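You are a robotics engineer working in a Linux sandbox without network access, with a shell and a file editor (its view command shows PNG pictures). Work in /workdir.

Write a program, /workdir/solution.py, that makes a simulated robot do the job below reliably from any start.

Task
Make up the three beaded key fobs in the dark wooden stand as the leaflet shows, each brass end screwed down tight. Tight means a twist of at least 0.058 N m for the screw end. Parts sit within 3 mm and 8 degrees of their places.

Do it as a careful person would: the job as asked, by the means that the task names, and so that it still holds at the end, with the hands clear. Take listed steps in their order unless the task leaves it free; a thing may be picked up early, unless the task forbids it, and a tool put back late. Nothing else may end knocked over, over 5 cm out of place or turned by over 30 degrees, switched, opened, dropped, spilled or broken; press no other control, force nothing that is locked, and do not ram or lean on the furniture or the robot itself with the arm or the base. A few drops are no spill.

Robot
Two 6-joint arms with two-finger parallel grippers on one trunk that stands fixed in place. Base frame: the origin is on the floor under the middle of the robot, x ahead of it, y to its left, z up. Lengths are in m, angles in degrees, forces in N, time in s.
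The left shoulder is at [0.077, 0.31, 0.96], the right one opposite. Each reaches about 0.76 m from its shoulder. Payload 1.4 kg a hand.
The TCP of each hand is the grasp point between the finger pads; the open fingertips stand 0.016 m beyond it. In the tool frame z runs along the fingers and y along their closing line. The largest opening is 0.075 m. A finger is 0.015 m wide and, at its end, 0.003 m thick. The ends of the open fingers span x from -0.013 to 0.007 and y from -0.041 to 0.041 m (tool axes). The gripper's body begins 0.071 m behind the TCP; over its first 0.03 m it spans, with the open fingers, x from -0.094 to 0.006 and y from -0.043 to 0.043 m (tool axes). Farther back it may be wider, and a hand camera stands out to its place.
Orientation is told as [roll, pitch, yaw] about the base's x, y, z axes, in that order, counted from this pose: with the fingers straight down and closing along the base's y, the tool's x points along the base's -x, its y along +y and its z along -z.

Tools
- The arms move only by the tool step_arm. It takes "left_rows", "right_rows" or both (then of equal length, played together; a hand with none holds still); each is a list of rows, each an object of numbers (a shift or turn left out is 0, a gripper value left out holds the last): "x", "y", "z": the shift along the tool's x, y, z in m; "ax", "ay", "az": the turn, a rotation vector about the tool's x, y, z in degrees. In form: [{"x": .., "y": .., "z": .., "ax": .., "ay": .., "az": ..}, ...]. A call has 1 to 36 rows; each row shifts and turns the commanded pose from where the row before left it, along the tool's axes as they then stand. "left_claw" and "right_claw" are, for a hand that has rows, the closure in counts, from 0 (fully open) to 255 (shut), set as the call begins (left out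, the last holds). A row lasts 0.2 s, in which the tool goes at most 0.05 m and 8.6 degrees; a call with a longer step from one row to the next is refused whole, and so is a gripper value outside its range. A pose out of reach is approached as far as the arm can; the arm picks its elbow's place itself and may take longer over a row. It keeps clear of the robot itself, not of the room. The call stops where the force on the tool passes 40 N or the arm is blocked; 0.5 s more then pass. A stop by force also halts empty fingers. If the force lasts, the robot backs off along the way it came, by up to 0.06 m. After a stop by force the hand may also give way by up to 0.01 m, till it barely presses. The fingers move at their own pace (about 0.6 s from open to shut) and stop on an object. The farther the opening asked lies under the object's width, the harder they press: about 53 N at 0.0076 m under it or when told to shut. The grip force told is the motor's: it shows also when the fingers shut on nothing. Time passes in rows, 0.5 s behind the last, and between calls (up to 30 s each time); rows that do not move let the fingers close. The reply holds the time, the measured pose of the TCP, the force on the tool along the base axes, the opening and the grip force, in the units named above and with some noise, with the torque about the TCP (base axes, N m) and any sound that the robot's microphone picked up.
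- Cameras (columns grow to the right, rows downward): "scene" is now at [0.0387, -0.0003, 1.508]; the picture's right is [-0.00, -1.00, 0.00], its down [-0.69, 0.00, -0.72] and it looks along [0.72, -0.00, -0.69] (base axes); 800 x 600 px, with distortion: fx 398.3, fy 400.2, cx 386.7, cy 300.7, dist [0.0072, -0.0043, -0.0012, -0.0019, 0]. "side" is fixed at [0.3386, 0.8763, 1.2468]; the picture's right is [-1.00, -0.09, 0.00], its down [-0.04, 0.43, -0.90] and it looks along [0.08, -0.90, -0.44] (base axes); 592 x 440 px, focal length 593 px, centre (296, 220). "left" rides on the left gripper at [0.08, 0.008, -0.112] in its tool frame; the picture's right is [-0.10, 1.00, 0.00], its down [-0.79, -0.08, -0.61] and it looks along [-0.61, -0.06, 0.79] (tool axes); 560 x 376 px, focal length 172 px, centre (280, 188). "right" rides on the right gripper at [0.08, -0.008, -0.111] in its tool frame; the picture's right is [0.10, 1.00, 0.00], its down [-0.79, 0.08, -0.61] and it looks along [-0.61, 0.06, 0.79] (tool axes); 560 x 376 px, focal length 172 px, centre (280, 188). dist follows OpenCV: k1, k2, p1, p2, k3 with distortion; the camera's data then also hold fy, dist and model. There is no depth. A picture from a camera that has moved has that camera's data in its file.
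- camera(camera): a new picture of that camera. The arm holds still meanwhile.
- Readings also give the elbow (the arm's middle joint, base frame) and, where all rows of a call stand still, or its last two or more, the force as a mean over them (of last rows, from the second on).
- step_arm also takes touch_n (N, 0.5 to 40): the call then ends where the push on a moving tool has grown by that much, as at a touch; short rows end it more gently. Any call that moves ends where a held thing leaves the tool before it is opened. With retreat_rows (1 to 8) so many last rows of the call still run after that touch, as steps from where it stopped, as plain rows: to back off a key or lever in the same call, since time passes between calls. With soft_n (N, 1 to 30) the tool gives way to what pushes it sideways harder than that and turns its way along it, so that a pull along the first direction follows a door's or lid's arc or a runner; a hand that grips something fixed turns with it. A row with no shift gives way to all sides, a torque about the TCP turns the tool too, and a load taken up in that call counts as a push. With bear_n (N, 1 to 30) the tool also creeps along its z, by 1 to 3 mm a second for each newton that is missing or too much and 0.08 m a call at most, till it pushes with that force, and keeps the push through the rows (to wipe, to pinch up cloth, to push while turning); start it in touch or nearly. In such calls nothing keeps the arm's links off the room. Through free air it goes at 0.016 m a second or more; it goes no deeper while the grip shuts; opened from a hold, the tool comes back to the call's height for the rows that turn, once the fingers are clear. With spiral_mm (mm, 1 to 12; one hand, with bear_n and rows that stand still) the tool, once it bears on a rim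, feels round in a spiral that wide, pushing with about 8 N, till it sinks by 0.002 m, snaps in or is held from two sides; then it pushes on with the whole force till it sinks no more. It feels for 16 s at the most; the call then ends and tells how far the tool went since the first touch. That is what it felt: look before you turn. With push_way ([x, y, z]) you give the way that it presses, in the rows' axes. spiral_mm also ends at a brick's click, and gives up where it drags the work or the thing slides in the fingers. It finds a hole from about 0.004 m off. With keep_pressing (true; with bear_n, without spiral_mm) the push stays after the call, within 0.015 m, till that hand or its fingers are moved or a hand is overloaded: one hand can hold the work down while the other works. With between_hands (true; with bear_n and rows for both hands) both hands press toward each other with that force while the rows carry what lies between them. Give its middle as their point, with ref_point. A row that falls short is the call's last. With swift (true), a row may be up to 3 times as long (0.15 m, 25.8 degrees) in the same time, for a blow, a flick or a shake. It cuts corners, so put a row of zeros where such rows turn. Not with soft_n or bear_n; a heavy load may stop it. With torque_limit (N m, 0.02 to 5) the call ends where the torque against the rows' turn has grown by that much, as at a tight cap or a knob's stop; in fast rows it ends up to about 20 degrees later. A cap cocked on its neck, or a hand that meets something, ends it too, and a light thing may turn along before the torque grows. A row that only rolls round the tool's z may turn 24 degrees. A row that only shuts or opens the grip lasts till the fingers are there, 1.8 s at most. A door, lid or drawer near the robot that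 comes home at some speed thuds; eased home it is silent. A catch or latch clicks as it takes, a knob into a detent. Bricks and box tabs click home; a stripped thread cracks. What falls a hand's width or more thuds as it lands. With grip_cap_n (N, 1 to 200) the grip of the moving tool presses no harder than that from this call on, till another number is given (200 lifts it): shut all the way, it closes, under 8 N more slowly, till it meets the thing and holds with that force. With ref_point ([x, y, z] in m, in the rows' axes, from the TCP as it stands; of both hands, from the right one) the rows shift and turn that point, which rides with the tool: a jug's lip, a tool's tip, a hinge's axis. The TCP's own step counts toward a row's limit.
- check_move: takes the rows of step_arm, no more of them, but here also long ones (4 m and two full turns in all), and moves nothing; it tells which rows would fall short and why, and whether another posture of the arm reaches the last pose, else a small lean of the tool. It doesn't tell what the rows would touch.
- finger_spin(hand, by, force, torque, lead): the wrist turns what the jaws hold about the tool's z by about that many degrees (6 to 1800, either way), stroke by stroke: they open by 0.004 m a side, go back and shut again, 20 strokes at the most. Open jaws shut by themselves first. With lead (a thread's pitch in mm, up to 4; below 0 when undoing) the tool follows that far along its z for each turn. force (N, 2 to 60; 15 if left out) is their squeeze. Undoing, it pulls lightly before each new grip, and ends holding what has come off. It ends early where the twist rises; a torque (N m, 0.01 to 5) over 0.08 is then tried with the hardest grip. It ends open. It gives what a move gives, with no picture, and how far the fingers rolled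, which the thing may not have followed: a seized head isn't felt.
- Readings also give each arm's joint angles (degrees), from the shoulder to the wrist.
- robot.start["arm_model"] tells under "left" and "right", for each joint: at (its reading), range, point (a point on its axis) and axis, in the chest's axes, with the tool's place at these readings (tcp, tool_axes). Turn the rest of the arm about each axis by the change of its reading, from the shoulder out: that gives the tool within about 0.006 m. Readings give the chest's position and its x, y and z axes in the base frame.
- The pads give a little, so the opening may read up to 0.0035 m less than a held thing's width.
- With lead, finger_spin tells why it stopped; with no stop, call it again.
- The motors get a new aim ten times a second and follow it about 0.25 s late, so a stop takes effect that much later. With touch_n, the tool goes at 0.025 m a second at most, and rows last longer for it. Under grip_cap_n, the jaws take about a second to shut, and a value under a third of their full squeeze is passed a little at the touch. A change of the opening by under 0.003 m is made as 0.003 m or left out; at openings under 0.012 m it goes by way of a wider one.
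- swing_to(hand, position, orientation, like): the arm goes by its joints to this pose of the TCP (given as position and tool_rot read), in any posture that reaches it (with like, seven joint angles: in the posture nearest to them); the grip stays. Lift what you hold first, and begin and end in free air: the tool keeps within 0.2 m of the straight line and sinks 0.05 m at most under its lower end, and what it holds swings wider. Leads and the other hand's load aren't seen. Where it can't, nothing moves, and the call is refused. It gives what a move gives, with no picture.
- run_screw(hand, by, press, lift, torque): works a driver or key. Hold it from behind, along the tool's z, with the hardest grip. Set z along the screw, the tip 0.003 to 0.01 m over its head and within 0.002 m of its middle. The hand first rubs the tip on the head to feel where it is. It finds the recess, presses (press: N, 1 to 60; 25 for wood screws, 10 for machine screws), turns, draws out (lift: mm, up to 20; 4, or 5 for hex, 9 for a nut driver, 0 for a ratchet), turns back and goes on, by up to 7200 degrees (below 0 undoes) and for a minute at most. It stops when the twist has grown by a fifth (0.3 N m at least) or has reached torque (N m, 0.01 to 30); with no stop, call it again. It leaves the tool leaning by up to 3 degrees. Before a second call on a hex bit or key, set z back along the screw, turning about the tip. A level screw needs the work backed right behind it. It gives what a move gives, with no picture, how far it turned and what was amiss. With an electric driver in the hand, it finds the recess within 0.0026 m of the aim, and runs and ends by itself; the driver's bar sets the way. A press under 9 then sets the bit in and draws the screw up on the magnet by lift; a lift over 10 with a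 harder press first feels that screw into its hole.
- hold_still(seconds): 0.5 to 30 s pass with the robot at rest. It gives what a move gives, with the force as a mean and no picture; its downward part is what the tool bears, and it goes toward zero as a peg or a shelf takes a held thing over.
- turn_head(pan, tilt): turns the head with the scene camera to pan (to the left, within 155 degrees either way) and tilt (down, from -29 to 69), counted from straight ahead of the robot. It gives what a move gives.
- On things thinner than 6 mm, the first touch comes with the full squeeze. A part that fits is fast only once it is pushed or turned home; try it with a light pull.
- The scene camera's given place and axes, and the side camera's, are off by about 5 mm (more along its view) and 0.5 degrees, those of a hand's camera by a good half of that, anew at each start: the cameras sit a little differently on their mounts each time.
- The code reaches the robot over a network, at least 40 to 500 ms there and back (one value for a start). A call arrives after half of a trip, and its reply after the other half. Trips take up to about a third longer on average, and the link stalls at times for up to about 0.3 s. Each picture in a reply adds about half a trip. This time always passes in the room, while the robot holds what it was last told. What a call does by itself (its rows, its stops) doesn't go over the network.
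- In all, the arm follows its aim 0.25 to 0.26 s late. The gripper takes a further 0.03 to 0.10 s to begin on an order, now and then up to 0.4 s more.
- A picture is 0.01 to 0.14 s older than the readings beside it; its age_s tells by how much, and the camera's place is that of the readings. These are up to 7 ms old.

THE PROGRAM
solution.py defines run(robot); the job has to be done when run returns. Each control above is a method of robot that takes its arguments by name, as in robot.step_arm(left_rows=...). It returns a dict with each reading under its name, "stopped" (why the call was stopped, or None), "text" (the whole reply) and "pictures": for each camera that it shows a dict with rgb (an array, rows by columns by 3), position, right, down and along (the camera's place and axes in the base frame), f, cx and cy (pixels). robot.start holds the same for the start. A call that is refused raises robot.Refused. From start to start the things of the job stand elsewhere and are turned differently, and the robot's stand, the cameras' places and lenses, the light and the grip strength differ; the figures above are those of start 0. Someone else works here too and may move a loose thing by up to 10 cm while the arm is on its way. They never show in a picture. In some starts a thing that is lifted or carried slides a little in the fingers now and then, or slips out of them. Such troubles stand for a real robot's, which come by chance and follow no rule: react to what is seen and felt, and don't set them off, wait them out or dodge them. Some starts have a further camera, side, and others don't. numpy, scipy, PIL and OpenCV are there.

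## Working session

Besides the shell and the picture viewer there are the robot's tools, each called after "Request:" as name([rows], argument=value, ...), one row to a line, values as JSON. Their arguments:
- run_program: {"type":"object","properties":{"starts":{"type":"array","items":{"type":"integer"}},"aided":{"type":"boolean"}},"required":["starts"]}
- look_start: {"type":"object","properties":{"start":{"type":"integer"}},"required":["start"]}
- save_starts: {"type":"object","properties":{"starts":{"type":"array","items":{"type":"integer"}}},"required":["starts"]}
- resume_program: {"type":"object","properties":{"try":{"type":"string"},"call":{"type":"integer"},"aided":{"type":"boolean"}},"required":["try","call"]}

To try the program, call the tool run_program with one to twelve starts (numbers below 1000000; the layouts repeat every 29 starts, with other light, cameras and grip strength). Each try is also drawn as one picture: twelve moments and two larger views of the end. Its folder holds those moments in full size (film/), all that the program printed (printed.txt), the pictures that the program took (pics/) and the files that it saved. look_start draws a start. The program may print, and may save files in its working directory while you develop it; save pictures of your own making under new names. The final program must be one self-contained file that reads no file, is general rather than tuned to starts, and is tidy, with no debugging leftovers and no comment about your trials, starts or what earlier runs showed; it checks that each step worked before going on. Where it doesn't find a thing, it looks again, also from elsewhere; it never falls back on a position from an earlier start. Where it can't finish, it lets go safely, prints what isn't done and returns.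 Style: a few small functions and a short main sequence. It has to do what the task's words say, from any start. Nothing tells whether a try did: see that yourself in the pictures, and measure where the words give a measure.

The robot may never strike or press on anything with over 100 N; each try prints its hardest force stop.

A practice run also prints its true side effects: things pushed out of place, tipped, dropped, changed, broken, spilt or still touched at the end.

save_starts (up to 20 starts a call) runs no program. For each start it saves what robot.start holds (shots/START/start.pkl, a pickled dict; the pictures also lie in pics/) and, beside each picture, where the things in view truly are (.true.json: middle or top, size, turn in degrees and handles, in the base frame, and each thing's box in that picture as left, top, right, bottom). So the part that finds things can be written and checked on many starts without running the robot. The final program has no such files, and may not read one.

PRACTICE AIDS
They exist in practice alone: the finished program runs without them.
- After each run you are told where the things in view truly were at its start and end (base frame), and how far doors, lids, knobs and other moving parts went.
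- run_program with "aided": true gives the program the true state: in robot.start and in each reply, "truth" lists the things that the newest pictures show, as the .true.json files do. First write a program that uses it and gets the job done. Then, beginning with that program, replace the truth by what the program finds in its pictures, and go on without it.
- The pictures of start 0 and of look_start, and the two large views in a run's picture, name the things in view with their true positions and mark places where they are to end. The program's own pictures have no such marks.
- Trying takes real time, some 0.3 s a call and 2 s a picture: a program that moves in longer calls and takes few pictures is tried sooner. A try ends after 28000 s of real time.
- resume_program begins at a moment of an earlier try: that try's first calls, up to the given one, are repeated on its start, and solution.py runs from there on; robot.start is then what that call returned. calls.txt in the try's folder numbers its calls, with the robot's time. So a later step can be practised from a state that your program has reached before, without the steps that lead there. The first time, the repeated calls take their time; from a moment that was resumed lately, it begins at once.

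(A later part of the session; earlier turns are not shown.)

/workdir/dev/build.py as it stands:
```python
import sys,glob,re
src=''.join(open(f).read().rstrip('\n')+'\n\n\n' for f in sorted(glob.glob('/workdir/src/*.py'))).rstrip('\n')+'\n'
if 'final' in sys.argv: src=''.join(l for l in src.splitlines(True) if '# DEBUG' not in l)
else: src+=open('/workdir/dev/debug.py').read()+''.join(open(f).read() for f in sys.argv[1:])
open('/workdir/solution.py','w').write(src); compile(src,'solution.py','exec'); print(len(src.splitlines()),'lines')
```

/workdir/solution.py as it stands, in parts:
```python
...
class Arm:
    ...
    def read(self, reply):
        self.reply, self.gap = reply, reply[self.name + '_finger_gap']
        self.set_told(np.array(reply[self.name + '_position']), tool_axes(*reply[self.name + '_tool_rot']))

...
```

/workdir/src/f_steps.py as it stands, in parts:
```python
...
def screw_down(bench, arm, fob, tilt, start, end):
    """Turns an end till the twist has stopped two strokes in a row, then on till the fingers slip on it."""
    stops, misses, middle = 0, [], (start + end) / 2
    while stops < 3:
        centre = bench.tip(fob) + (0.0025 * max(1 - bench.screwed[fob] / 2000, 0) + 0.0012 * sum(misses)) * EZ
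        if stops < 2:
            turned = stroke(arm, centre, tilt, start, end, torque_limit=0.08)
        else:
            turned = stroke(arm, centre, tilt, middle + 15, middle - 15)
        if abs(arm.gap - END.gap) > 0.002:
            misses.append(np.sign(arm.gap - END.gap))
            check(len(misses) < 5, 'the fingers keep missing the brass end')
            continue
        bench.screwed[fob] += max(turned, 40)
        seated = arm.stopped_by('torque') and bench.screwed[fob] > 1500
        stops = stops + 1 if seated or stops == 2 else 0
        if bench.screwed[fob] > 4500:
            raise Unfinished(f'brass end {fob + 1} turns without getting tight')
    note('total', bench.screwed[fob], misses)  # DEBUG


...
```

```bash
cd /workdir && cat dev/x_tight2.py; grep -n "SOUND\|sound" dev/debug.py src/*.py | head; for s in runs/046_start*; do echo $s; tail -n 14 $s/notes.txt | cut -c1-220; done
```

```text
def _run(robot):
    b = Bench(robot)
    attempt(b, 'finding the stand', Bench.settle_in)
    fob = 1 + int(abs(robot.start['left_position'][0]) * 1e4) % 2
    attempt(b, 'bar', set_bar, fob)
    for bead in FOBS[fob]: attempt(b, 'bead', add_bead, fob, *bead)
    attempt(b, 'end', add_end, fob); attempt(b, 'tighten', tighten, fob)
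    tip = b.tip(fob)
    (width, tilt, start, end), arm = max(((plan_strokes(b, arm, tip - 0.003 * EZ, range(34, 59, 4), stretch=0), arm) for arm in b.arms), key=lambda item: item[0][0])
    mid = (start + end) / 2; h0 = mid + 18
    arm.travel(GRIP_POINT, tip, aim(mid, tilt), claw=AJAR)
    for heading in (mid - 20, h0):
        arm.send(arc(arm, PAD, tip + 0.026 * EZ, tilt, heading_of(arm.rot), heading)); arm.look()
    centre = tip - 0.0012 * EZ
    arm.bring(PAD, tip + 0.002 * EZ, aim(h0, tilt), step=0.005)
    R = []
    for gripped in (0, 0, 0, 30, 30, 30, 30, 60, 60, 60):
        arm.send(arc(arm, PAD, centre, tilt, heading_of(arm.rot), h0), AJAR, wait=2)
        for _ in range(5):
            if np.abs(arm.place_of(PAD) - centre).max() > 0.0013: arm.bring(PAD, centre, aim(h0, tilt))
        if gripped: arm.grip(gripped)
        z = arm.place_of(PAD)[2]; out = []
        for k in range(12):
            h = heading_of(arm.rot)
            arm.send(arc(arm, PAD, np.r_[centre[:2], z], tilt, h, h - 3))
            tq = np.array(arm.reply[arm.name + '_torque']) + np.cross(arm.p - arm.place_of(PAD), arm.reply[arm.name + '_force'])
            out.append(tq[2])
        note('undo', gripped, arm.name, 'gap', arm.gap, np.array(out)); R.append((np.mean(out[2:7]), np.mean(out[7:]), arm.gap))
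    base = np.mean([r[:2] for r in R[:3]])
    print('fob', fob, arm.name, 'free %.3f' % base, ' | '.join('%.3f %.3f %.1f' % (r[0] - base, r[1] - base, r[2] * 1000) for r in R[3:]))
    arm.let_go(); arm.rise()
    for arm in b.arms: arm.park()
dev/debug.py:56:                if any(w in line.lower() for w in ('sound', 'heard', 'crack', 'thud', 'click')): note('SOUND', CALLS[0], line[:150])
src/f_steps.py:358:    note('stroke', (here - centre) * 1000, (arm.place_of(PAD) - centre) * 1000, 'gap', arm.gap, 'by', start - heading_of(arm.rot), arm.reply[arm.name + '_torque'], arm.reply.get('sound', ''))  # DEBUG
runs/046_start116
stroke [ 0.06 -0.02  0.74] [-1.58  0.14 -0.02] gap 0.015 by 5.0445 [-0.01, -0.05, -0.08] 
stroke [ 0.45 -0.93  0.04] [-1.83  0.23 -2.5 ] gap 0.015 by 29.6082 [0.1, -0.07, 0.05] 
total 2201.4419 []
  confirm #452 end score 0.71 [ 0.  -0.3  0.5] 
undo 0 right gap 0.028 [ 0.06  0.05  0.04  0.04  0.04  0.   -0.    0.05  0.05  0.01  0.04  0.04]
undo 0 right gap 0.028 [-0.01 -0.01  0.1   0.04  0.06  0.04  0.04  0.09  0.02  0.03  0.04  0.04]
undo 0 right gap 0.028 [ 0.04  0.11  0.06  0.04  0.07 -0.02  0.02  0.07  0.1   0.05 -0.    0.03]
undo 30 right gap 0.015 [0.07 0.12 0.11 0.08 0.13 0.18 0.23 0.23 0.21 0.19 0.17 0.2 ]
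undo 30 right gap 0.015 [0.2  0.12 0.12 0.12 0.13 0.15 0.17 0.24 0.23 0.19 0.19 0.13]
undo 30 right gap 0.015 [0.2  0.23 0.18 0.16 0.19 0.14 0.16 0.22 0.2  0.21 0.15 0.14]
undo 30 right gap 0.015 [0.2  0.17 0.2  0.16 0.15 0.14 0.21 0.15 0.21 0.23 0.2  0.21]
undo 60 right gap 0.0147 [0.21 0.26 0.25 0.29 0.33 0.33 0.37 0.37 0.34 0.31 0.24 0.19]
undo 60 right gap 0.015 [0.2  0.27 0.24 0.24 0.23 0.29 0.31 0.38 0.34 0.39 0.32 0.33]
undo 60 right gap 0.015 [0.13 0.27 0.29 0.3  0.28 0.22 0.26 0.32 0.39 0.37 0.33 0.31]
runs/046_start120
stroke [-0.23 -0.39 -1.05] [-0.56 -1.62 -1.48] gap 0.0151 by 5.0833 [-0.01, -0.03, -0.05] 
stroke [ 0.03  0.04 -0.54] [-2.33 -0.14 -0.42] gap 0.0151 by 29.0879 [-0.02, -0.07, 0.21] 
total 2188.003 []
  confirm #444 end score 0.79 [ 0.  -0.2  0.6] 
undo 0 right gap 0.0281 [0.02 0.06 0.04 0.04 0.09 0.06 0.02 0.04 0.07 0.07 0.08 0.12]
undo 0 right gap 0.0281 [ 0.03  0.09  0.01  0.08  0.05  0.1   0.02  0.04 -0.05  0.06  0.06  0.08]
undo 0 right gap 0.0281 [0.12 0.07 0.09 0.05 0.09 0.02 0.   0.1  0.05 0.1  0.06 0.03]
undo 30 right gap 0.0151 [0.08 0.17 0.15 0.14 0.18 0.18 0.14 0.09 0.11 0.12 0.16 0.21]
undo 30 right gap 0.0151 [0.11 0.1  0.07 0.1  0.01 0.15 0.08 0.05 0.08 0.04 0.08 0.06]
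undo 30 right gap 0.0151 [0.06 0.06 0.03 0.12 0.05 0.05 0.11 0.05 0.08 0.06 0.13 0.05]
undo 30 right gap 0.0148 [ 0.1   0.08  0.11  0.09  0.1   0.1   0.13 -0.    0.09  0.14  0.14  0.08]
undo 60 right gap 0.0148 [0.25 0.36 0.31 0.32 0.26 0.18 0.17 0.19 0.29 0.35 0.36 0.26]
undo 60 right gap 0.0148 [0.1  0.09 0.11 0.11 0.1  0.11 0.08 0.09 0.13 0.12 0.13 0.12]
undo 60 right gap 0.0148 [ 0.11  0.08  0.07 -0.03  0.16  0.1   0.14  0.07  0.06  0.08  0.09  0.06]
runs/046_start128
stroke [-0.09 -0.37  0.58] [ 0.43 -1.01  0.09] gap 0.015 by 4.4312 [-0.03, 0.0, -0.06] 
stroke [ 0.83  0.41 -0.87] [-0.58  0.31 -1.41] gap 0.015 by 29.0862 [-0.02, -0.03, 0.22] 
total 2182.3927 []
  confirm #396 end score 0.76 [0.  0.6 0.4] 
undo 0 right gap 0.0279 [ 0.06  0.07  0.09  0.02  0.02  0.    0.05 -0.    0.02 -0.01  0.06  0.01]
undo 0 right gap 0.0279 [ 0.08  0.04  0.1   0.01  0.05  0.02 -0.04  0.02  0.06  0.05  0.01  0.07]
undo 0 right gap 0.0279 [ 0.04  0.03  0.05  0.08  0.04  0.06  0.07  0.01  0.02 -0.07  0.07  0.07]
undo 30 right gap 0.015 [0.2  0.13 0.24 0.22 0.18 0.21 0.15 0.19 0.15 0.15 0.14 0.18]
undo 30 right gap 0.015 [0.13 0.16 0.11 0.23 0.25 0.19 0.11 0.18 0.19 0.14 0.07 0.18]
undo 30 right gap 0.015 [0.11 0.07 0.23 0.16 0.18 0.27 0.24 0.16 0.19 0.16 0.13 0.19]
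undo 30 right gap 0.0151 [0.2  0.14 0.14 0.15 0.22 0.17 0.16 0.22 0.2  0.21 0.16 0.16]
undo 60 right gap 0.0146 [0.07 0.26 0.29 0.31 0.35 0.28 0.28 0.27 0.3  0.36 0.38 0.36]
undo 60 right gap 0.0146 [0.21 0.23 0.29 0.27 0.32 0.35 0.41 0.36 0.34 0.33 0.27 0.24]
undo 60 right gap 0.0146 [0.17 0.36 0.27 0.21 0.26 0.24 0.34 0.36 0.32 0.42 0.35 0.28]
runs/046_start130
stroke [ 0.08  0.47 -0.42] [-0.06 -0.23 -0.23] gap 0.0149 by 5.0889 [-0.06, -0.06, 0.04] 
stroke [0.99 0.96 0.51] [-1.57  2.31 -0.56] gap 0.0149 by 29.06 [0.12, 0.15, 0.17] 
total 2219.6129 []
  confirm #457 end score 0.72 [ 0.  -0.3 -0.1] 
undo 0 left gap 0.0279 [ 0.06  0.04  0.07  0.08  0.06  0.08  0.04 -0.01  0.01  0.06  0.09  0.06]
undo 0 left gap 0.0279 [0.01 0.03 0.04 0.03 0.01 0.03 0.04 0.04 0.03 0.01 0.04 0.03]
undo 0 left gap 0.0279 [ 0.05  0.    0.03 -0.05  0.09 -0.01  0.05  0.01  0.03  0.06  0.09  0.02]
undo 30 left gap 0.0149 [0.11 0.03 0.08 0.14 0.12 0.08 0.11 0.12 0.11 0.09 0.14 0.07]
undo 30 left gap 0.0153 [0.12 0.17 0.12 0.12 0.14 0.17 0.18 0.17 0.18 0.14 0.18 0.18]
undo 30 left gap 0.0149 [0.18 0.2  0.18 0.13 0.11 0.09 0.16 0.14 0.16 0.22 0.19 0.15]
undo 30 left gap 0.0149 [ 0.07  0.09  0.1   0.08 -0.01  0.07  0.12  0.08  0.13  0.08  0.1   0.14]
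undo 60 left gap 0.0147 [0.07 0.08 0.14 0.1  0.1  0.07 0.09 0.13 0.11 0.13 0.1  0.18]
undo 60 left gap 0.0147 [0.1  0.11 0.13 0.14 0.13 0.14 0.14 0.13 0.15 0.15 0.06 0.15]
undo 60 left gap 0.0147 [0.23 0.2  0.22 0.3  0.34 0.37 0.29 0.34 0.2  0.25 0.26 0.26]
runs/046_start132
stroke [-0.18  0.77 -0.24] [-0.17  0.73 -1.01] gap 0.0149 by 11.1816 [0.02, -0.06, -0.02] 
stroke [-0.32 -0.04  0.06] [-0.49 -1.24  1.19] gap 0.0149 by 29.0158 [-0.07, 0.07, 0.17] 
total 2250.7514 []
  confirm #438 end score 0.82 [ 0.   0.3 -0. ] 
undo 0 right gap 0.0279 [0.01 0.1  0.05 0.02 0.01 0.04 0.05 0.11 0.01 0.03 0.05 0.05]
undo 0 right gap 0.0279 [ 0.03  0.04 -0.02  0.06  0.07  0.09  0.11  0.07  0.1   0.05  0.09  0.07]
undo 0 right gap 0.0279 [0.   0.   0.06 0.04 0.02 0.04 0.11 0.08 0.07 0.03 0.06 0.04]
undo 30 right gap 0.0149 [0.12 0.15 0.14 0.12 0.15 0.18 0.23 0.13 0.19 0.24 0.2  0.17]
undo 30 right gap 0.0149 [0.14 0.13 0.19 0.15 0.15 0.13 0.15 0.19 0.09 0.23 0.25 0.22]
undo 30 right gap 0.0149 [0.11 0.13 0.17 0.15 0.22 0.15 0.13 0.13 0.19 0.19 0.26 0.19]
undo 30 right gap 0.0149 [-0.    0.17  0.17  0.17  0.17  0.13  0.14  0.07  0.18  0.16  0.25  0.2 ]
undo 60 right gap 0.0147 [0.13 0.19 0.2  0.3  0.26 0.31 0.23 0.3  0.27 0.22 0.23 0.25]
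undo 60 right gap 0.0147 [0.17 0.22 0.22 0.18 0.21 0.17 0.24 0.3  0.27 0.25 0.24 0.13]
undo 60 right gap 0.0147 [0.18 0.34 0.17 0.18 0.18 0.15 0.2  0.26 0.31 0.3  0.22 0.21]
runs/046_start138
stroke [-0.2  -0.48  0.94] [0.1  0.77 0.04] gap 0.0151 by 7.1756 [-0.01, -0.06, -0.02] 
stroke [-0.4   0.18  0.29] [-0.77 -0.53  0.91] gap 0.0151 by 29.0897 [0.01, -0.04, 0.13] 
total 2203.2903 []
  confirm #407 end score 0.76 [ 0.  -0.3  1. ] 
undo 0 right gap 0.0281 [0.06 0.06 0.09 0.05 0.08 0.07 0.07 0.03 0.03 0.06 0.05 0.02]
undo 0 right gap 0.0281 [ 0.05  0.05  0.03  0.05  0.02  0.09  0.06  0.06  0.02  0.08 -0.    0.06]
undo 0 right gap 0.0281 [-0.02  0.02  0.01  0.09  0.02  0.03  0.05  0.03  0.05  0.09  0.11  0.03]
undo 30 right gap 0.0149 [0.06 0.09 0.12 0.17 0.07 0.12 0.11 0.12 0.15 0.18 0.16 0.16]
undo 30 right gap 0.0149 [0.09 0.11 0.14 0.15 0.18 0.11 0.15 0.16 0.12 0.13 0.15 0.27]
undo 30 right gap 0.0149 [0.07 0.09 0.15 0.1  0.16 0.23 0.16 0.18 0.14 0.13 0.09 0.18]
undo 30 right gap 0.0149 [0.14 0.1  0.08 0.11 0.19 0.12 0.16 0.15 0.15 0.09 0.09 0.16]
undo 60 right gap 0.0146 [0.24 0.3  0.25 0.29 0.23 0.15 0.15 0.28 0.29 0.31 0.27 0.31]
undo 60 right gap 0.0149 [0.18 0.23 0.31 0.32 0.36 0.32 0.35 0.35 0.33 0.25 0.24 0.18]
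undo 60 right gap 0.0149 [0.16 0.34 0.25 0.22 0.18 0.26 0.29 0.32 0.37 0.28 0.23 0.26]
```

```bash
cd /workdir && cat src/z_main.py src/d_arm.py
```

```text
# ---------------------------------------------------------------- the job

FOBS = ([('black', DISC), ('orange', BARREL), ('white', DISC), ('orange', BARREL), ('black', DISC)],
        [('blue', BARREL), ('white', BARREL), ('red', BARREL), ('blue', BARREL)],
        [('green', BARREL), ('yellow', BARREL), ('brown', BARREL), ('green', BARREL)])


def free_hand(arm):
    """Puts a part that is still held back where it came from, opens the fingers and parks."""
    try:
        if arm.held is not None and still_holds(arm):
            put_down(arm, *arm.errand[1:])
    except Trouble:
        pass
    arm.let_go()
    try:
        arm.park()
    except Trouble as trouble:
        print(f'The {arm.name} arm is not parked: {trouble}')


def attempt(bench, what, step, *arguments):
    """Does a step, starting it over when it goes wrong."""
    bench.tried = []
    for failures in range(9):
        bench.failures = failures
        note('=====', what, 't', bench.arms[0].reply['time_s'], bench.arms[1].reply['time_s'])  # DEBUG
        store(bench, what)  # DEBUG
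        try:
            return step(bench, *arguments)
        except (Trouble, ValueError) as trouble:
            print(f'{what}: {trouble}')
            note('TROUBLE', what, trouble)  # DEBUG
            for arm in bench.arms:
                free_hand(arm)
    raise Unfinished(f'{what} keeps going wrong')


def leaflet():
    """The steps in their order, each with its name, its function and that one's arguments."""
    steps = [(f'bar {fob + 1}', set_bar, fob) for fob in range(3)]
    steps += [(f'bead {level + 1} of fob {fob + 1}', add_bead, fob, *beads[level])
              for level in range(5) for fob, beads in enumerate(FOBS) if level < len(beads)]
    for fob in range(3):
        steps += [(f'brass end {fob + 1}', add_end, fob), (f'tightening brass end {fob + 1}', tighten, fob)]
    return steps


def run(robot):
    bench, steps = Bench(robot), [('finding the stand', Bench.settle_in)] + leaflet()
    try:
        while steps:
            attempt(bench, *steps[0])
            steps.pop(0)
    except Unfinished as reason:
        print(f'Giving up, as {reason}. Not done:', ', '.join(step[0] for step in steps))
    for arm in bench.arms:
        free_hand(arm)
# ---------------------------------------------------------------- arms

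class Arm:
    """One arm, with the difference between its readings and its true pose learnt from the mat's grid."""

    def __init__(self, bench, name):
        self.bench, self.robot, self.name, self.side = bench, bench.robot, name, 1 if name == 'left' else -1
        self.errors, self.doubt, self.sights = np.zeros(len(ERROR_SPREAD)), np.diag(ERROR_SPREAD ** 2), []
        self.play, self.q, self.drifts = np.zeros(6), None, []
        self.tcp_shift, self.strain, self.held, self.errand = np.zeros(3), np.zeros(3), None, None
        start = self.robot.start
        view, rot = View(start['pictures'][name]), tool_axes(*start[name + '_tool_rot'])
        self.mount = rot.T @ (view.at - start[name + '_position']), rot.T @ view.rot
        self.read(start)

    def read(self, reply):
        self.reply, self.gap = reply, reply[self.name + '_finger_gap']
        self.set_told(np.array(reply[self.name + '_position']), tool_axes(*reply[self.name + '_tool_rot']))

    def stopped_by(self, words):
        return words in (self.reply.get('stopped') or '')

    def set_told(self, p, rot):
        q = inverse(self.side, p, rot)
        if q is None:
            q = np.radians(np.delete(self.reply[self.name + '_joint angles'], 2))
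        self.play = self.play if self.q is None else self.play_at(q)
        self.q, self.told = q, (p, rot)
        self.p, self.rot = self.true_pose(q, self.play)

    def play_at(self, q):
        return np.clip(self.play + self.q - q, -JOINT_PLAY, JOINT_PLAY)

    def model(self, q, play):
        """Tool pose, camera pose, and how the camera pose changes with the errors."""
        e, base = self.errors, shoulder(self.side)
        terms = np.hstack([np.eye(6), np.diag(q - np.radians([0, 40, 80, 30, 90, 0])), np.diag(play)])
        p, rot, points, axes = forward(self.side, q + play + terms @ e[12:])
        at, look = p + rot @ (self.mount[0] + e[6:9]), rot @ self.mount[1] @ turn(e[9:12])
        slope = np.block([[np.eye(3), np.zeros((3, 6)), look, axes.T @ terms],
                          [np.cross(np.eye(3), at - base).T, np.eye(3), rot, np.zeros((3, 3)),
                           np.cross(axes, at - points).T @ terms]])
        lean, foot = turn(e[:3]), base + e[3:6]
        return lean @ (p + rot @ self.tcp_shift - base) + foot, lean @ rot, lean @ (at - base) + foot, lean @ look, slope

    def true_pose(self, q, play):
        """The model's tool pose, set right by what the latest pictures from like postures showed."""
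        p, rot = self.model(q, play)[:2]
        fix, total = np.zeros(6), 0.01
        for age, (posture, drift) in enumerate(self.drifts):
            weight = 0.35 ** age * np.exp(-4 * np.sum((q - posture) ** 2))
            fix, total = fix + weight * drift, total + weight
        return p + fix[3:] / total, turn(fix[:3] / total) @ rot

    def refit(self):
        info, pull = np.diag(ERROR_SPREAD ** -2), -self.errors / ERROR_SPREAD ** 2
        for q, play, rot, at, weight in self.sights[:10] + self.sights[10:][-50:]:
            _, _, model_at, model_rot, slope = self.model(q, play)
            miss = np.r_[turn_of(rot @ model_rot.T), at - model_at]
            trust = 1 / (1 + miss @ weight @ miss / 40) if len(self.sights) > 8 else 1
            info, pull = info + trust * slope.T @ weight @ slope, pull + trust * slope.T @ weight @ miss
        self.doubt = np.linalg.inv(info)
        self.errors = self.errors + self.doubt @ pull

    def learn(self, fit):
        """Takes a camera pose from the grid into the model, unless it may belong to another square."""
        noise = np.diag(np.r_[[0.0012] * 3, [0.0004] * 3] ** 2)
        _, _, at, rot, slope = self.model(self.q, self.play)
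        miss = np.r_[turn_of(fit.rot @ rot.T), fit.at - at]
        odds = miss @ np.linalg.solve(slope @ self.doubt @ slope.T + fit.spread + 2 * noise, miss)
        self.last_fit = fit.share, odds, np.r_[np.degrees(miss[:3]), miss[3:] * 1000], False  # DEBUG
        if fit.share < (0.4 if len(self.sights) > 4 else 0.6) or odds > (160 if fit.share > 0.6 else 40):
            return
        self.last_fit = self.last_fit[:3] + (True,)  # DEBUG
        self.sights.append((self.q, self.play, fit.rot, fit.at, np.linalg.inv(fit.spread + noise)))
        for _ in range(1 if len(self.sights) > 8 else 4):
            self.refit()
        p, _, at, rot, _ = self.model(self.q, self.play)
        noise = noise * max(1, odds / 4)
        fix = noise @ np.linalg.solve(fit.spread + noise, np.r_[turn_of(fit.rot @ rot.T), fit.at - at])
        self.drifts = [(self.q, np.r_[fix[:3], fix[3:] + np.cross(fix[:3], p - at)])] + self.drifts[:5]

    def pose_view(self, view):
        """Gives a picture just taken the true pose of the hand and of its camera."""
        self.p, self.rot = view.tool = self.true_pose(self.q, self.play)
        view.at = self.p + self.rot @ (self.mount[0] + self.errors[6:9] - self.tcp_shift)
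        view.rot = self.rot @ self.mount[1] @ turn(self.errors[9:12])
        return view

    def look(self):
        """A picture of the hand's camera, taken once the arm is at rest, with its true pose."""
        for _ in range(4):
            reply, before, origin = self.robot.camera(camera=self.name), self.told[0], self.bench.origin
            view = View(reply['pictures'][self.name])
            rot = view.rot @ self.mount[1].T
            self.set_told(view.at - rot @ self.mount[0], rot)
            MOVED.append((CALLS[0], np.linalg.norm(self.told[0] - before), reply['pictures'][self.name]['age_s']))  # DEBUG
            if np.linalg.norm(self.told[0] - before) < 0.0005:
                break
        fit = fit_mat(self.pose_view(view), origin)
        if len(self.sights) < 6:
            fit = max(fit, fit_mat(seek_mat(view, origin), origin), key=lambda fit: fit.share)
        self.learn(fit)
        self.pose_view(view)
        record(self, view, reply)  # DEBUG
        return view

    def shift_frame(self, shift):
        self.errors[3:6] += shift
        self.sights = [(q, play, rot, at + shift, weight) for q, play, rot, at, weight in self.sights]
        self.set_told(*self.told)

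    def measure_fingers(self, views):
        """Puts the TCP where the open fingers show in the pictures."""
        view, (p, rot) = views[-1], views[-1].tool
        rays = view.rays(find_fingertips(views, view.pixel(p + (FINGERTIP + np.outer([1, -1], EY) * 0.0385) @ rot.T)))
        rays = rays @ view.rot.T @ rot
        rays = rays / rays[:, 2:]
        middle = rot.T @ (view.at - p) + rays.mean(0) * 0.0775 / np.linalg.norm(rays[0] - rays[1])
        if np.abs(middle - FINGERTIP).max() < 0.005:
            self.tcp_shift = self.tcp_shift + middle - FINGERTIP
        note('fingers', self.name, (middle - FINGERTIP) * 1000)  # DEBUG

    def rough_joints(self, p, rot):
        base, lean = shoulder(self.side), turn(self.errors[:3])
        q = inverse(self.side, lean.T @ (p - base - self.errors[3:6]) + base, lean.T @ rot)
        return None if q is None else q - self.errors[12:18]

    def joints_for(self, p, rot):
        """The readings at which the tool truly has this pose, or None out of reach."""
        q = self.rough_joints(p, rot)
        if q is None:
            return None
        for _ in range(3):
            got_p, got_rot = self.true_pose(q, self.play_at(q))
            tcp, _, points, axes = forward(self.side, q)
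            slope, miss = np.vstack([axes.T, np.cross(axes, tcp - points).T]), np.r_[turn_of(rot @ got_rot.T), p - got_p]
            q = q + np.linalg.solve(slope.T @ slope + 1e-6 * np.eye(6), slope.T @ miss)
        return q if np.all((q > JOINT_RANGE[:, 0]) & (q < JOINT_RANGE[:, 1])) else None

    def rows_through(self, path):
        rows, last, (p, rot) = [], self.q, self.told
        for q in path:
            end_p, end_rot = forward(self.side, q)[:2]
            count = int(max(np.linalg.norm(end_p - p) / 0.035, np.linalg.norm(turn_of(end_rot @ rot.T)) / 0.125,
                            np.abs(q - last).max() / 0.15)) + 1
            for share in np.arange(1, count + 1) / count:
                next_p, next_rot = forward(self.side, last + (q - last) * share)[:2]
                step = np.r_[rot.T @ (next_p - p), np.degrees(turn_of(rot.T @ next_rot))]
                rows.append(dict(zip(('x', 'y', 'z', 'ax', 'ay', 'az'), step.tolist())))
                p, rot = next_p, next_rot
            last = q
        return rows

    def send(self, path, claw=None, wait=0, **options):
        """Sets the claw, waits some rows and goes through a list of joint readings; tells whether it got through."""
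        rows = [{'x': 0.0}] * wait + self.rows_through(path)
        if claw is not None:
            options[self.name + '_claw'] = claw
        for first in range(0, len(rows), 36):
            try:
                self.read(self.robot.step_arm(**{self.name + '_rows': rows[first:first + 36]}, **options))
            except self.robot.Refused as refusal:
                raise Trouble(f'a move was refused: {refusal}') from refusal
            if self.reply['stopped']:
                note('STOPPED', self.reply['stopped'])  # DEBUG
                return False
        return True

    def move(self, p, rot=None, step=0.03, **options):
        """Goes straight to a true pose. What it falls short by adds up in strain."""
        rot = self.rot if rot is None else rot
        spin = turn_of(rot @ self.rot.T)
        count = int(max(np.linalg.norm(p - self.p) / step, np.linalg.norm(spin) / 0.11)) + 1
        path = [self.joints_for(self.p + (p - self.p) * share, turn(spin * share) @ self.rot)
                for share in np.arange(1, count + 1) / count]
        check(path[-1] is not None, 'a place is out of reach')
        check(self.send([q for q in path if q is not None], **options), self.reply['stopped'])
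        self.strain = self.strain + p - self.p

    def place_of(self, point):
        return self.p + self.rot @ point

    def bring(self, point, goal, rot, **options):
        """Takes a point that rides with the tool to a goal."""
        self.move(goal - rot @ point, rot, **options)

    def creep(self, point, goal, rot, step=0.0025, push=BEARING_LAG):
        """Lowers a point to a goal in short steps, steering gently; False if it comes to bear first."""
        while self.place_of(point)[2] > goal[2] + step / 2:
            if self.strain[2] < -push:
                return False
            here = self.place_of(point)
            self.bring(point, here + (goal - here) * [0.6, 0.6, 0] - step * EZ, rot)
            trace(self, point, goal)  # DEBUG
        return True

    def lower(self, point, goal, rot, run_up=0.012, **options):
        """Comes down to just over a goal and creeps the rest of the way."""
        self.bring(point, goal + run_up * EZ, rot, step=0.008)
        self.strain = np.zeros(3)
        return self.creep(point, goal, rot, **options)

    def ease(self):
        """Takes back most of the push."""
        self.move(self.p - self.strain * [0.5, 0.5, 0.7])

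    def grip(self, force):
        check(self.send([], SHUT, wait=6, grip_cap_n=force), self.reply['stopped'])

    def let_go(self):
        self.send([], AJAR, wait=3)
        self.held = None

    def rise(self, point=GRIP_POINT):
        """Lifts a point that rides with the tool to the height for travel."""
        lack = TRAVEL_Z + 0.004 - self.place_of(point)[2]
        if lack > 0.008:
            inward = (shoulder(self.side) - self.p) * [1, 1, 0]
            goals = [self.p + lack * EZ + share * inward for share in (0, 0.01, 0.025, 0.05, 0.1)]
            self.move(next((goal for goal in goals if self.joints_for(goal, self.rot) is not None), goals[-1]), step=0.012)

    def travel(self, point, goal, rot, **options):
        """Carries a point over everything to above a goal, keeping in front of the leaflet."""
        self.rise(point)
        here, front = self.place_of(point), self.bench.stand[0]
        if here[0] > front + 0.02 and abs(here[1] - goal[1]) > 0.03:
            self.bring(point, np.r_[front - 0.01, here[1], TRAVEL_Z], self.rot)
        self.bring(point, np.r_[goal[:2], TRAVEL_Z], rot, **options)

    def park(self):
        """Goes back beside the trunk, out of the scene camera's way."""
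        beside = 0.0 if self.bench.stand is None else self.bench.stand[1] * self.side
        home = np.array([0.22, self.side * max(0.3, beside + (0.40 if self.side > 0 else 0.33)), 0.95])
        if np.linalg.norm(home - self.p) > 0.03:
            self.rise()
            self.move(home, aim(0, 0))

    def calibrate(self):
        """Looks at the mat from several postures to learn the arm's errors."""
        far, views = min(self.bench.stand[0] - 0.06, 0.54), []
        for x, y, z, swing, tilt in ((.44, .14, .92, 0, 18), (.45, .12, .9, 15, 25), (.48, .16, .91, -20, 35),
                                     (far, .08, .91, 0, 45), (.44, 0, .9, -20, 20), (far - .02, -.03, .9, 15, 42),
                                     (.48, .24, .89, 15, 25), (.42, .1, .89, -10, 10)):
            p = np.array([x, y * self.side, z])
            rot = aim(self.bearing(p) + swing * self.side, tilt)
            if self.joints_for(p, rot) is not None:
                self.move(p, rot, claw=0)
                views.append(self.look())
        check(len(self.sights) > 4, "the mat's grid does not show")
        self.measure_fingers(views)
        return views

    def bearing(self, p):
        away = p - shoulder(self.side)
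        return np.degrees(np.arctan2(away[1], away[0]))
```

```bash
cd /workdir && python3 - <<'E'
p='src/f_steps.py'; s=open(p).read()
assert s.count("while stops < 3:")==1 and s.count("seated or stops == 2")==1
s=s.replace("while stops < 3:","while stops < 4:").replace("seated or stops == 2","seated or stops >= 2")
s=s.replace('"""Turns an end till the twist has stopped two strokes in a row, then on till the fingers slip on it."""','"""Turns an end till the twist has stopped two strokes in a row, then twice more till the fingers slip on it."""')
open(p,'w').write(s)
E
python3 dev/build.py final && cp solution.py dev/final_v3.py && rm -rf dev/src_v3 && cp -r src dev/src_v3; grep -n "DEBUG\|note(\|trace(\|report(\|record(\|show(\|store(\|open(\|MOVED\|CALLS\|truth" solution.py; python3 -m pyflakes solution.py; diff dev/final_v2.py solution.py
```

```text
1309 lines
33c33
< TAB, COLLAR = 0.018, 0.004
---
> TAB, TAB_STEP, COLLAR = 0.018, 0.011, 0.004
608c608
<         check(self.send([q for q in path if q is not None], **options), 'the arm was stopped')
---
>         check(self.send([q for q in path if q is not None], **options), self.reply['stopped'])
638c638
<         check(self.send([], SHUT, wait=6, grip_cap_n=force), 'the arm was stopped')
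---
>         check(self.send([], SHUT, wait=6, grip_cap_n=force), self.reply['stopped'])
1031,1032c1031,1032
< def set_bar(bench, fob):
<     """Moves a bar from the holder into a slot of the stand."""
---
> def bring_bar(bench, fob):
>     """Moves a bar from the holder into a slot of the stand; returns the arm."""
1051,1053c1051,1073
<     foot = slot - TAB * EZ
<     if not any(stands(view, BAR, foot, -0.002, 0.0045) for view in look_back(arm, foot)):
<         raise Unfinished(f'bar {fob + 1} does not stand right in its slot')
---
>     return arm
> 
> 
> def work_down(bench, fob):
>     """Takes a bar that has caught in its slot again and slides it along under a light push; returns the arm."""
>     slot = bench.slots[fob]
>     plan = plan_any(bench, BAR, [slot - TAB_STEP * EZ], slot - TAB * EZ, [BAR.hold])
>     arm = plan.arm
>     grasp(plan, BAR, sight(bench, plan, BAR)[0])
>     arm.strain = np.zeros(3)
>     if not arm.creep(arm.held, slot - (TAB - 0.002) * EZ, plan.first, step=0.002, push=0.008):
>         drag(arm, slot, EY, (0.003, -0.003, 0.004, -0.004))
>     arm.ease()
>     arm.let_go()
>     return arm
> 
> 
> def set_bar(bench, fob):
>     """Stands a bar in its slot, all the way down."""
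>     arm = work_down(bench, fob) if bench.stacks[fob] else bring_bar(bench, fob)
>     foot = bench.slots[fob] - TAB * EZ
>     check(any(stands(view, BAR, foot + 0.004 * EZ, -0.006, 0.001) for view in look_back(arm, foot)),
>           'the bar is not down in its slot')
1194c1214
<     """Turns an end till the twist has stopped two strokes in a row, then on till the fingers slip on it."""
---
>     """Turns an end till the twist has stopped two strokes in a row, then twice more till the fingers slip on it."""
1196c1216
<     while stops < 3:
---
>     while stops < 4:
1208c1228
<         stops = stops + 1 if seated or stops == 2 else 0
---
>         stops = stops + 1 if seated or stops >= 2 else 0
python3.13: No module named pyflakes
```

```bash
cd /workdir && cmp solution.py dev/final_v3.py && echo same && grep -c "DEBUG" solution.py; ls runs | tail -3
```

```text
same
0
046_start130
046_start132
046_start138
```

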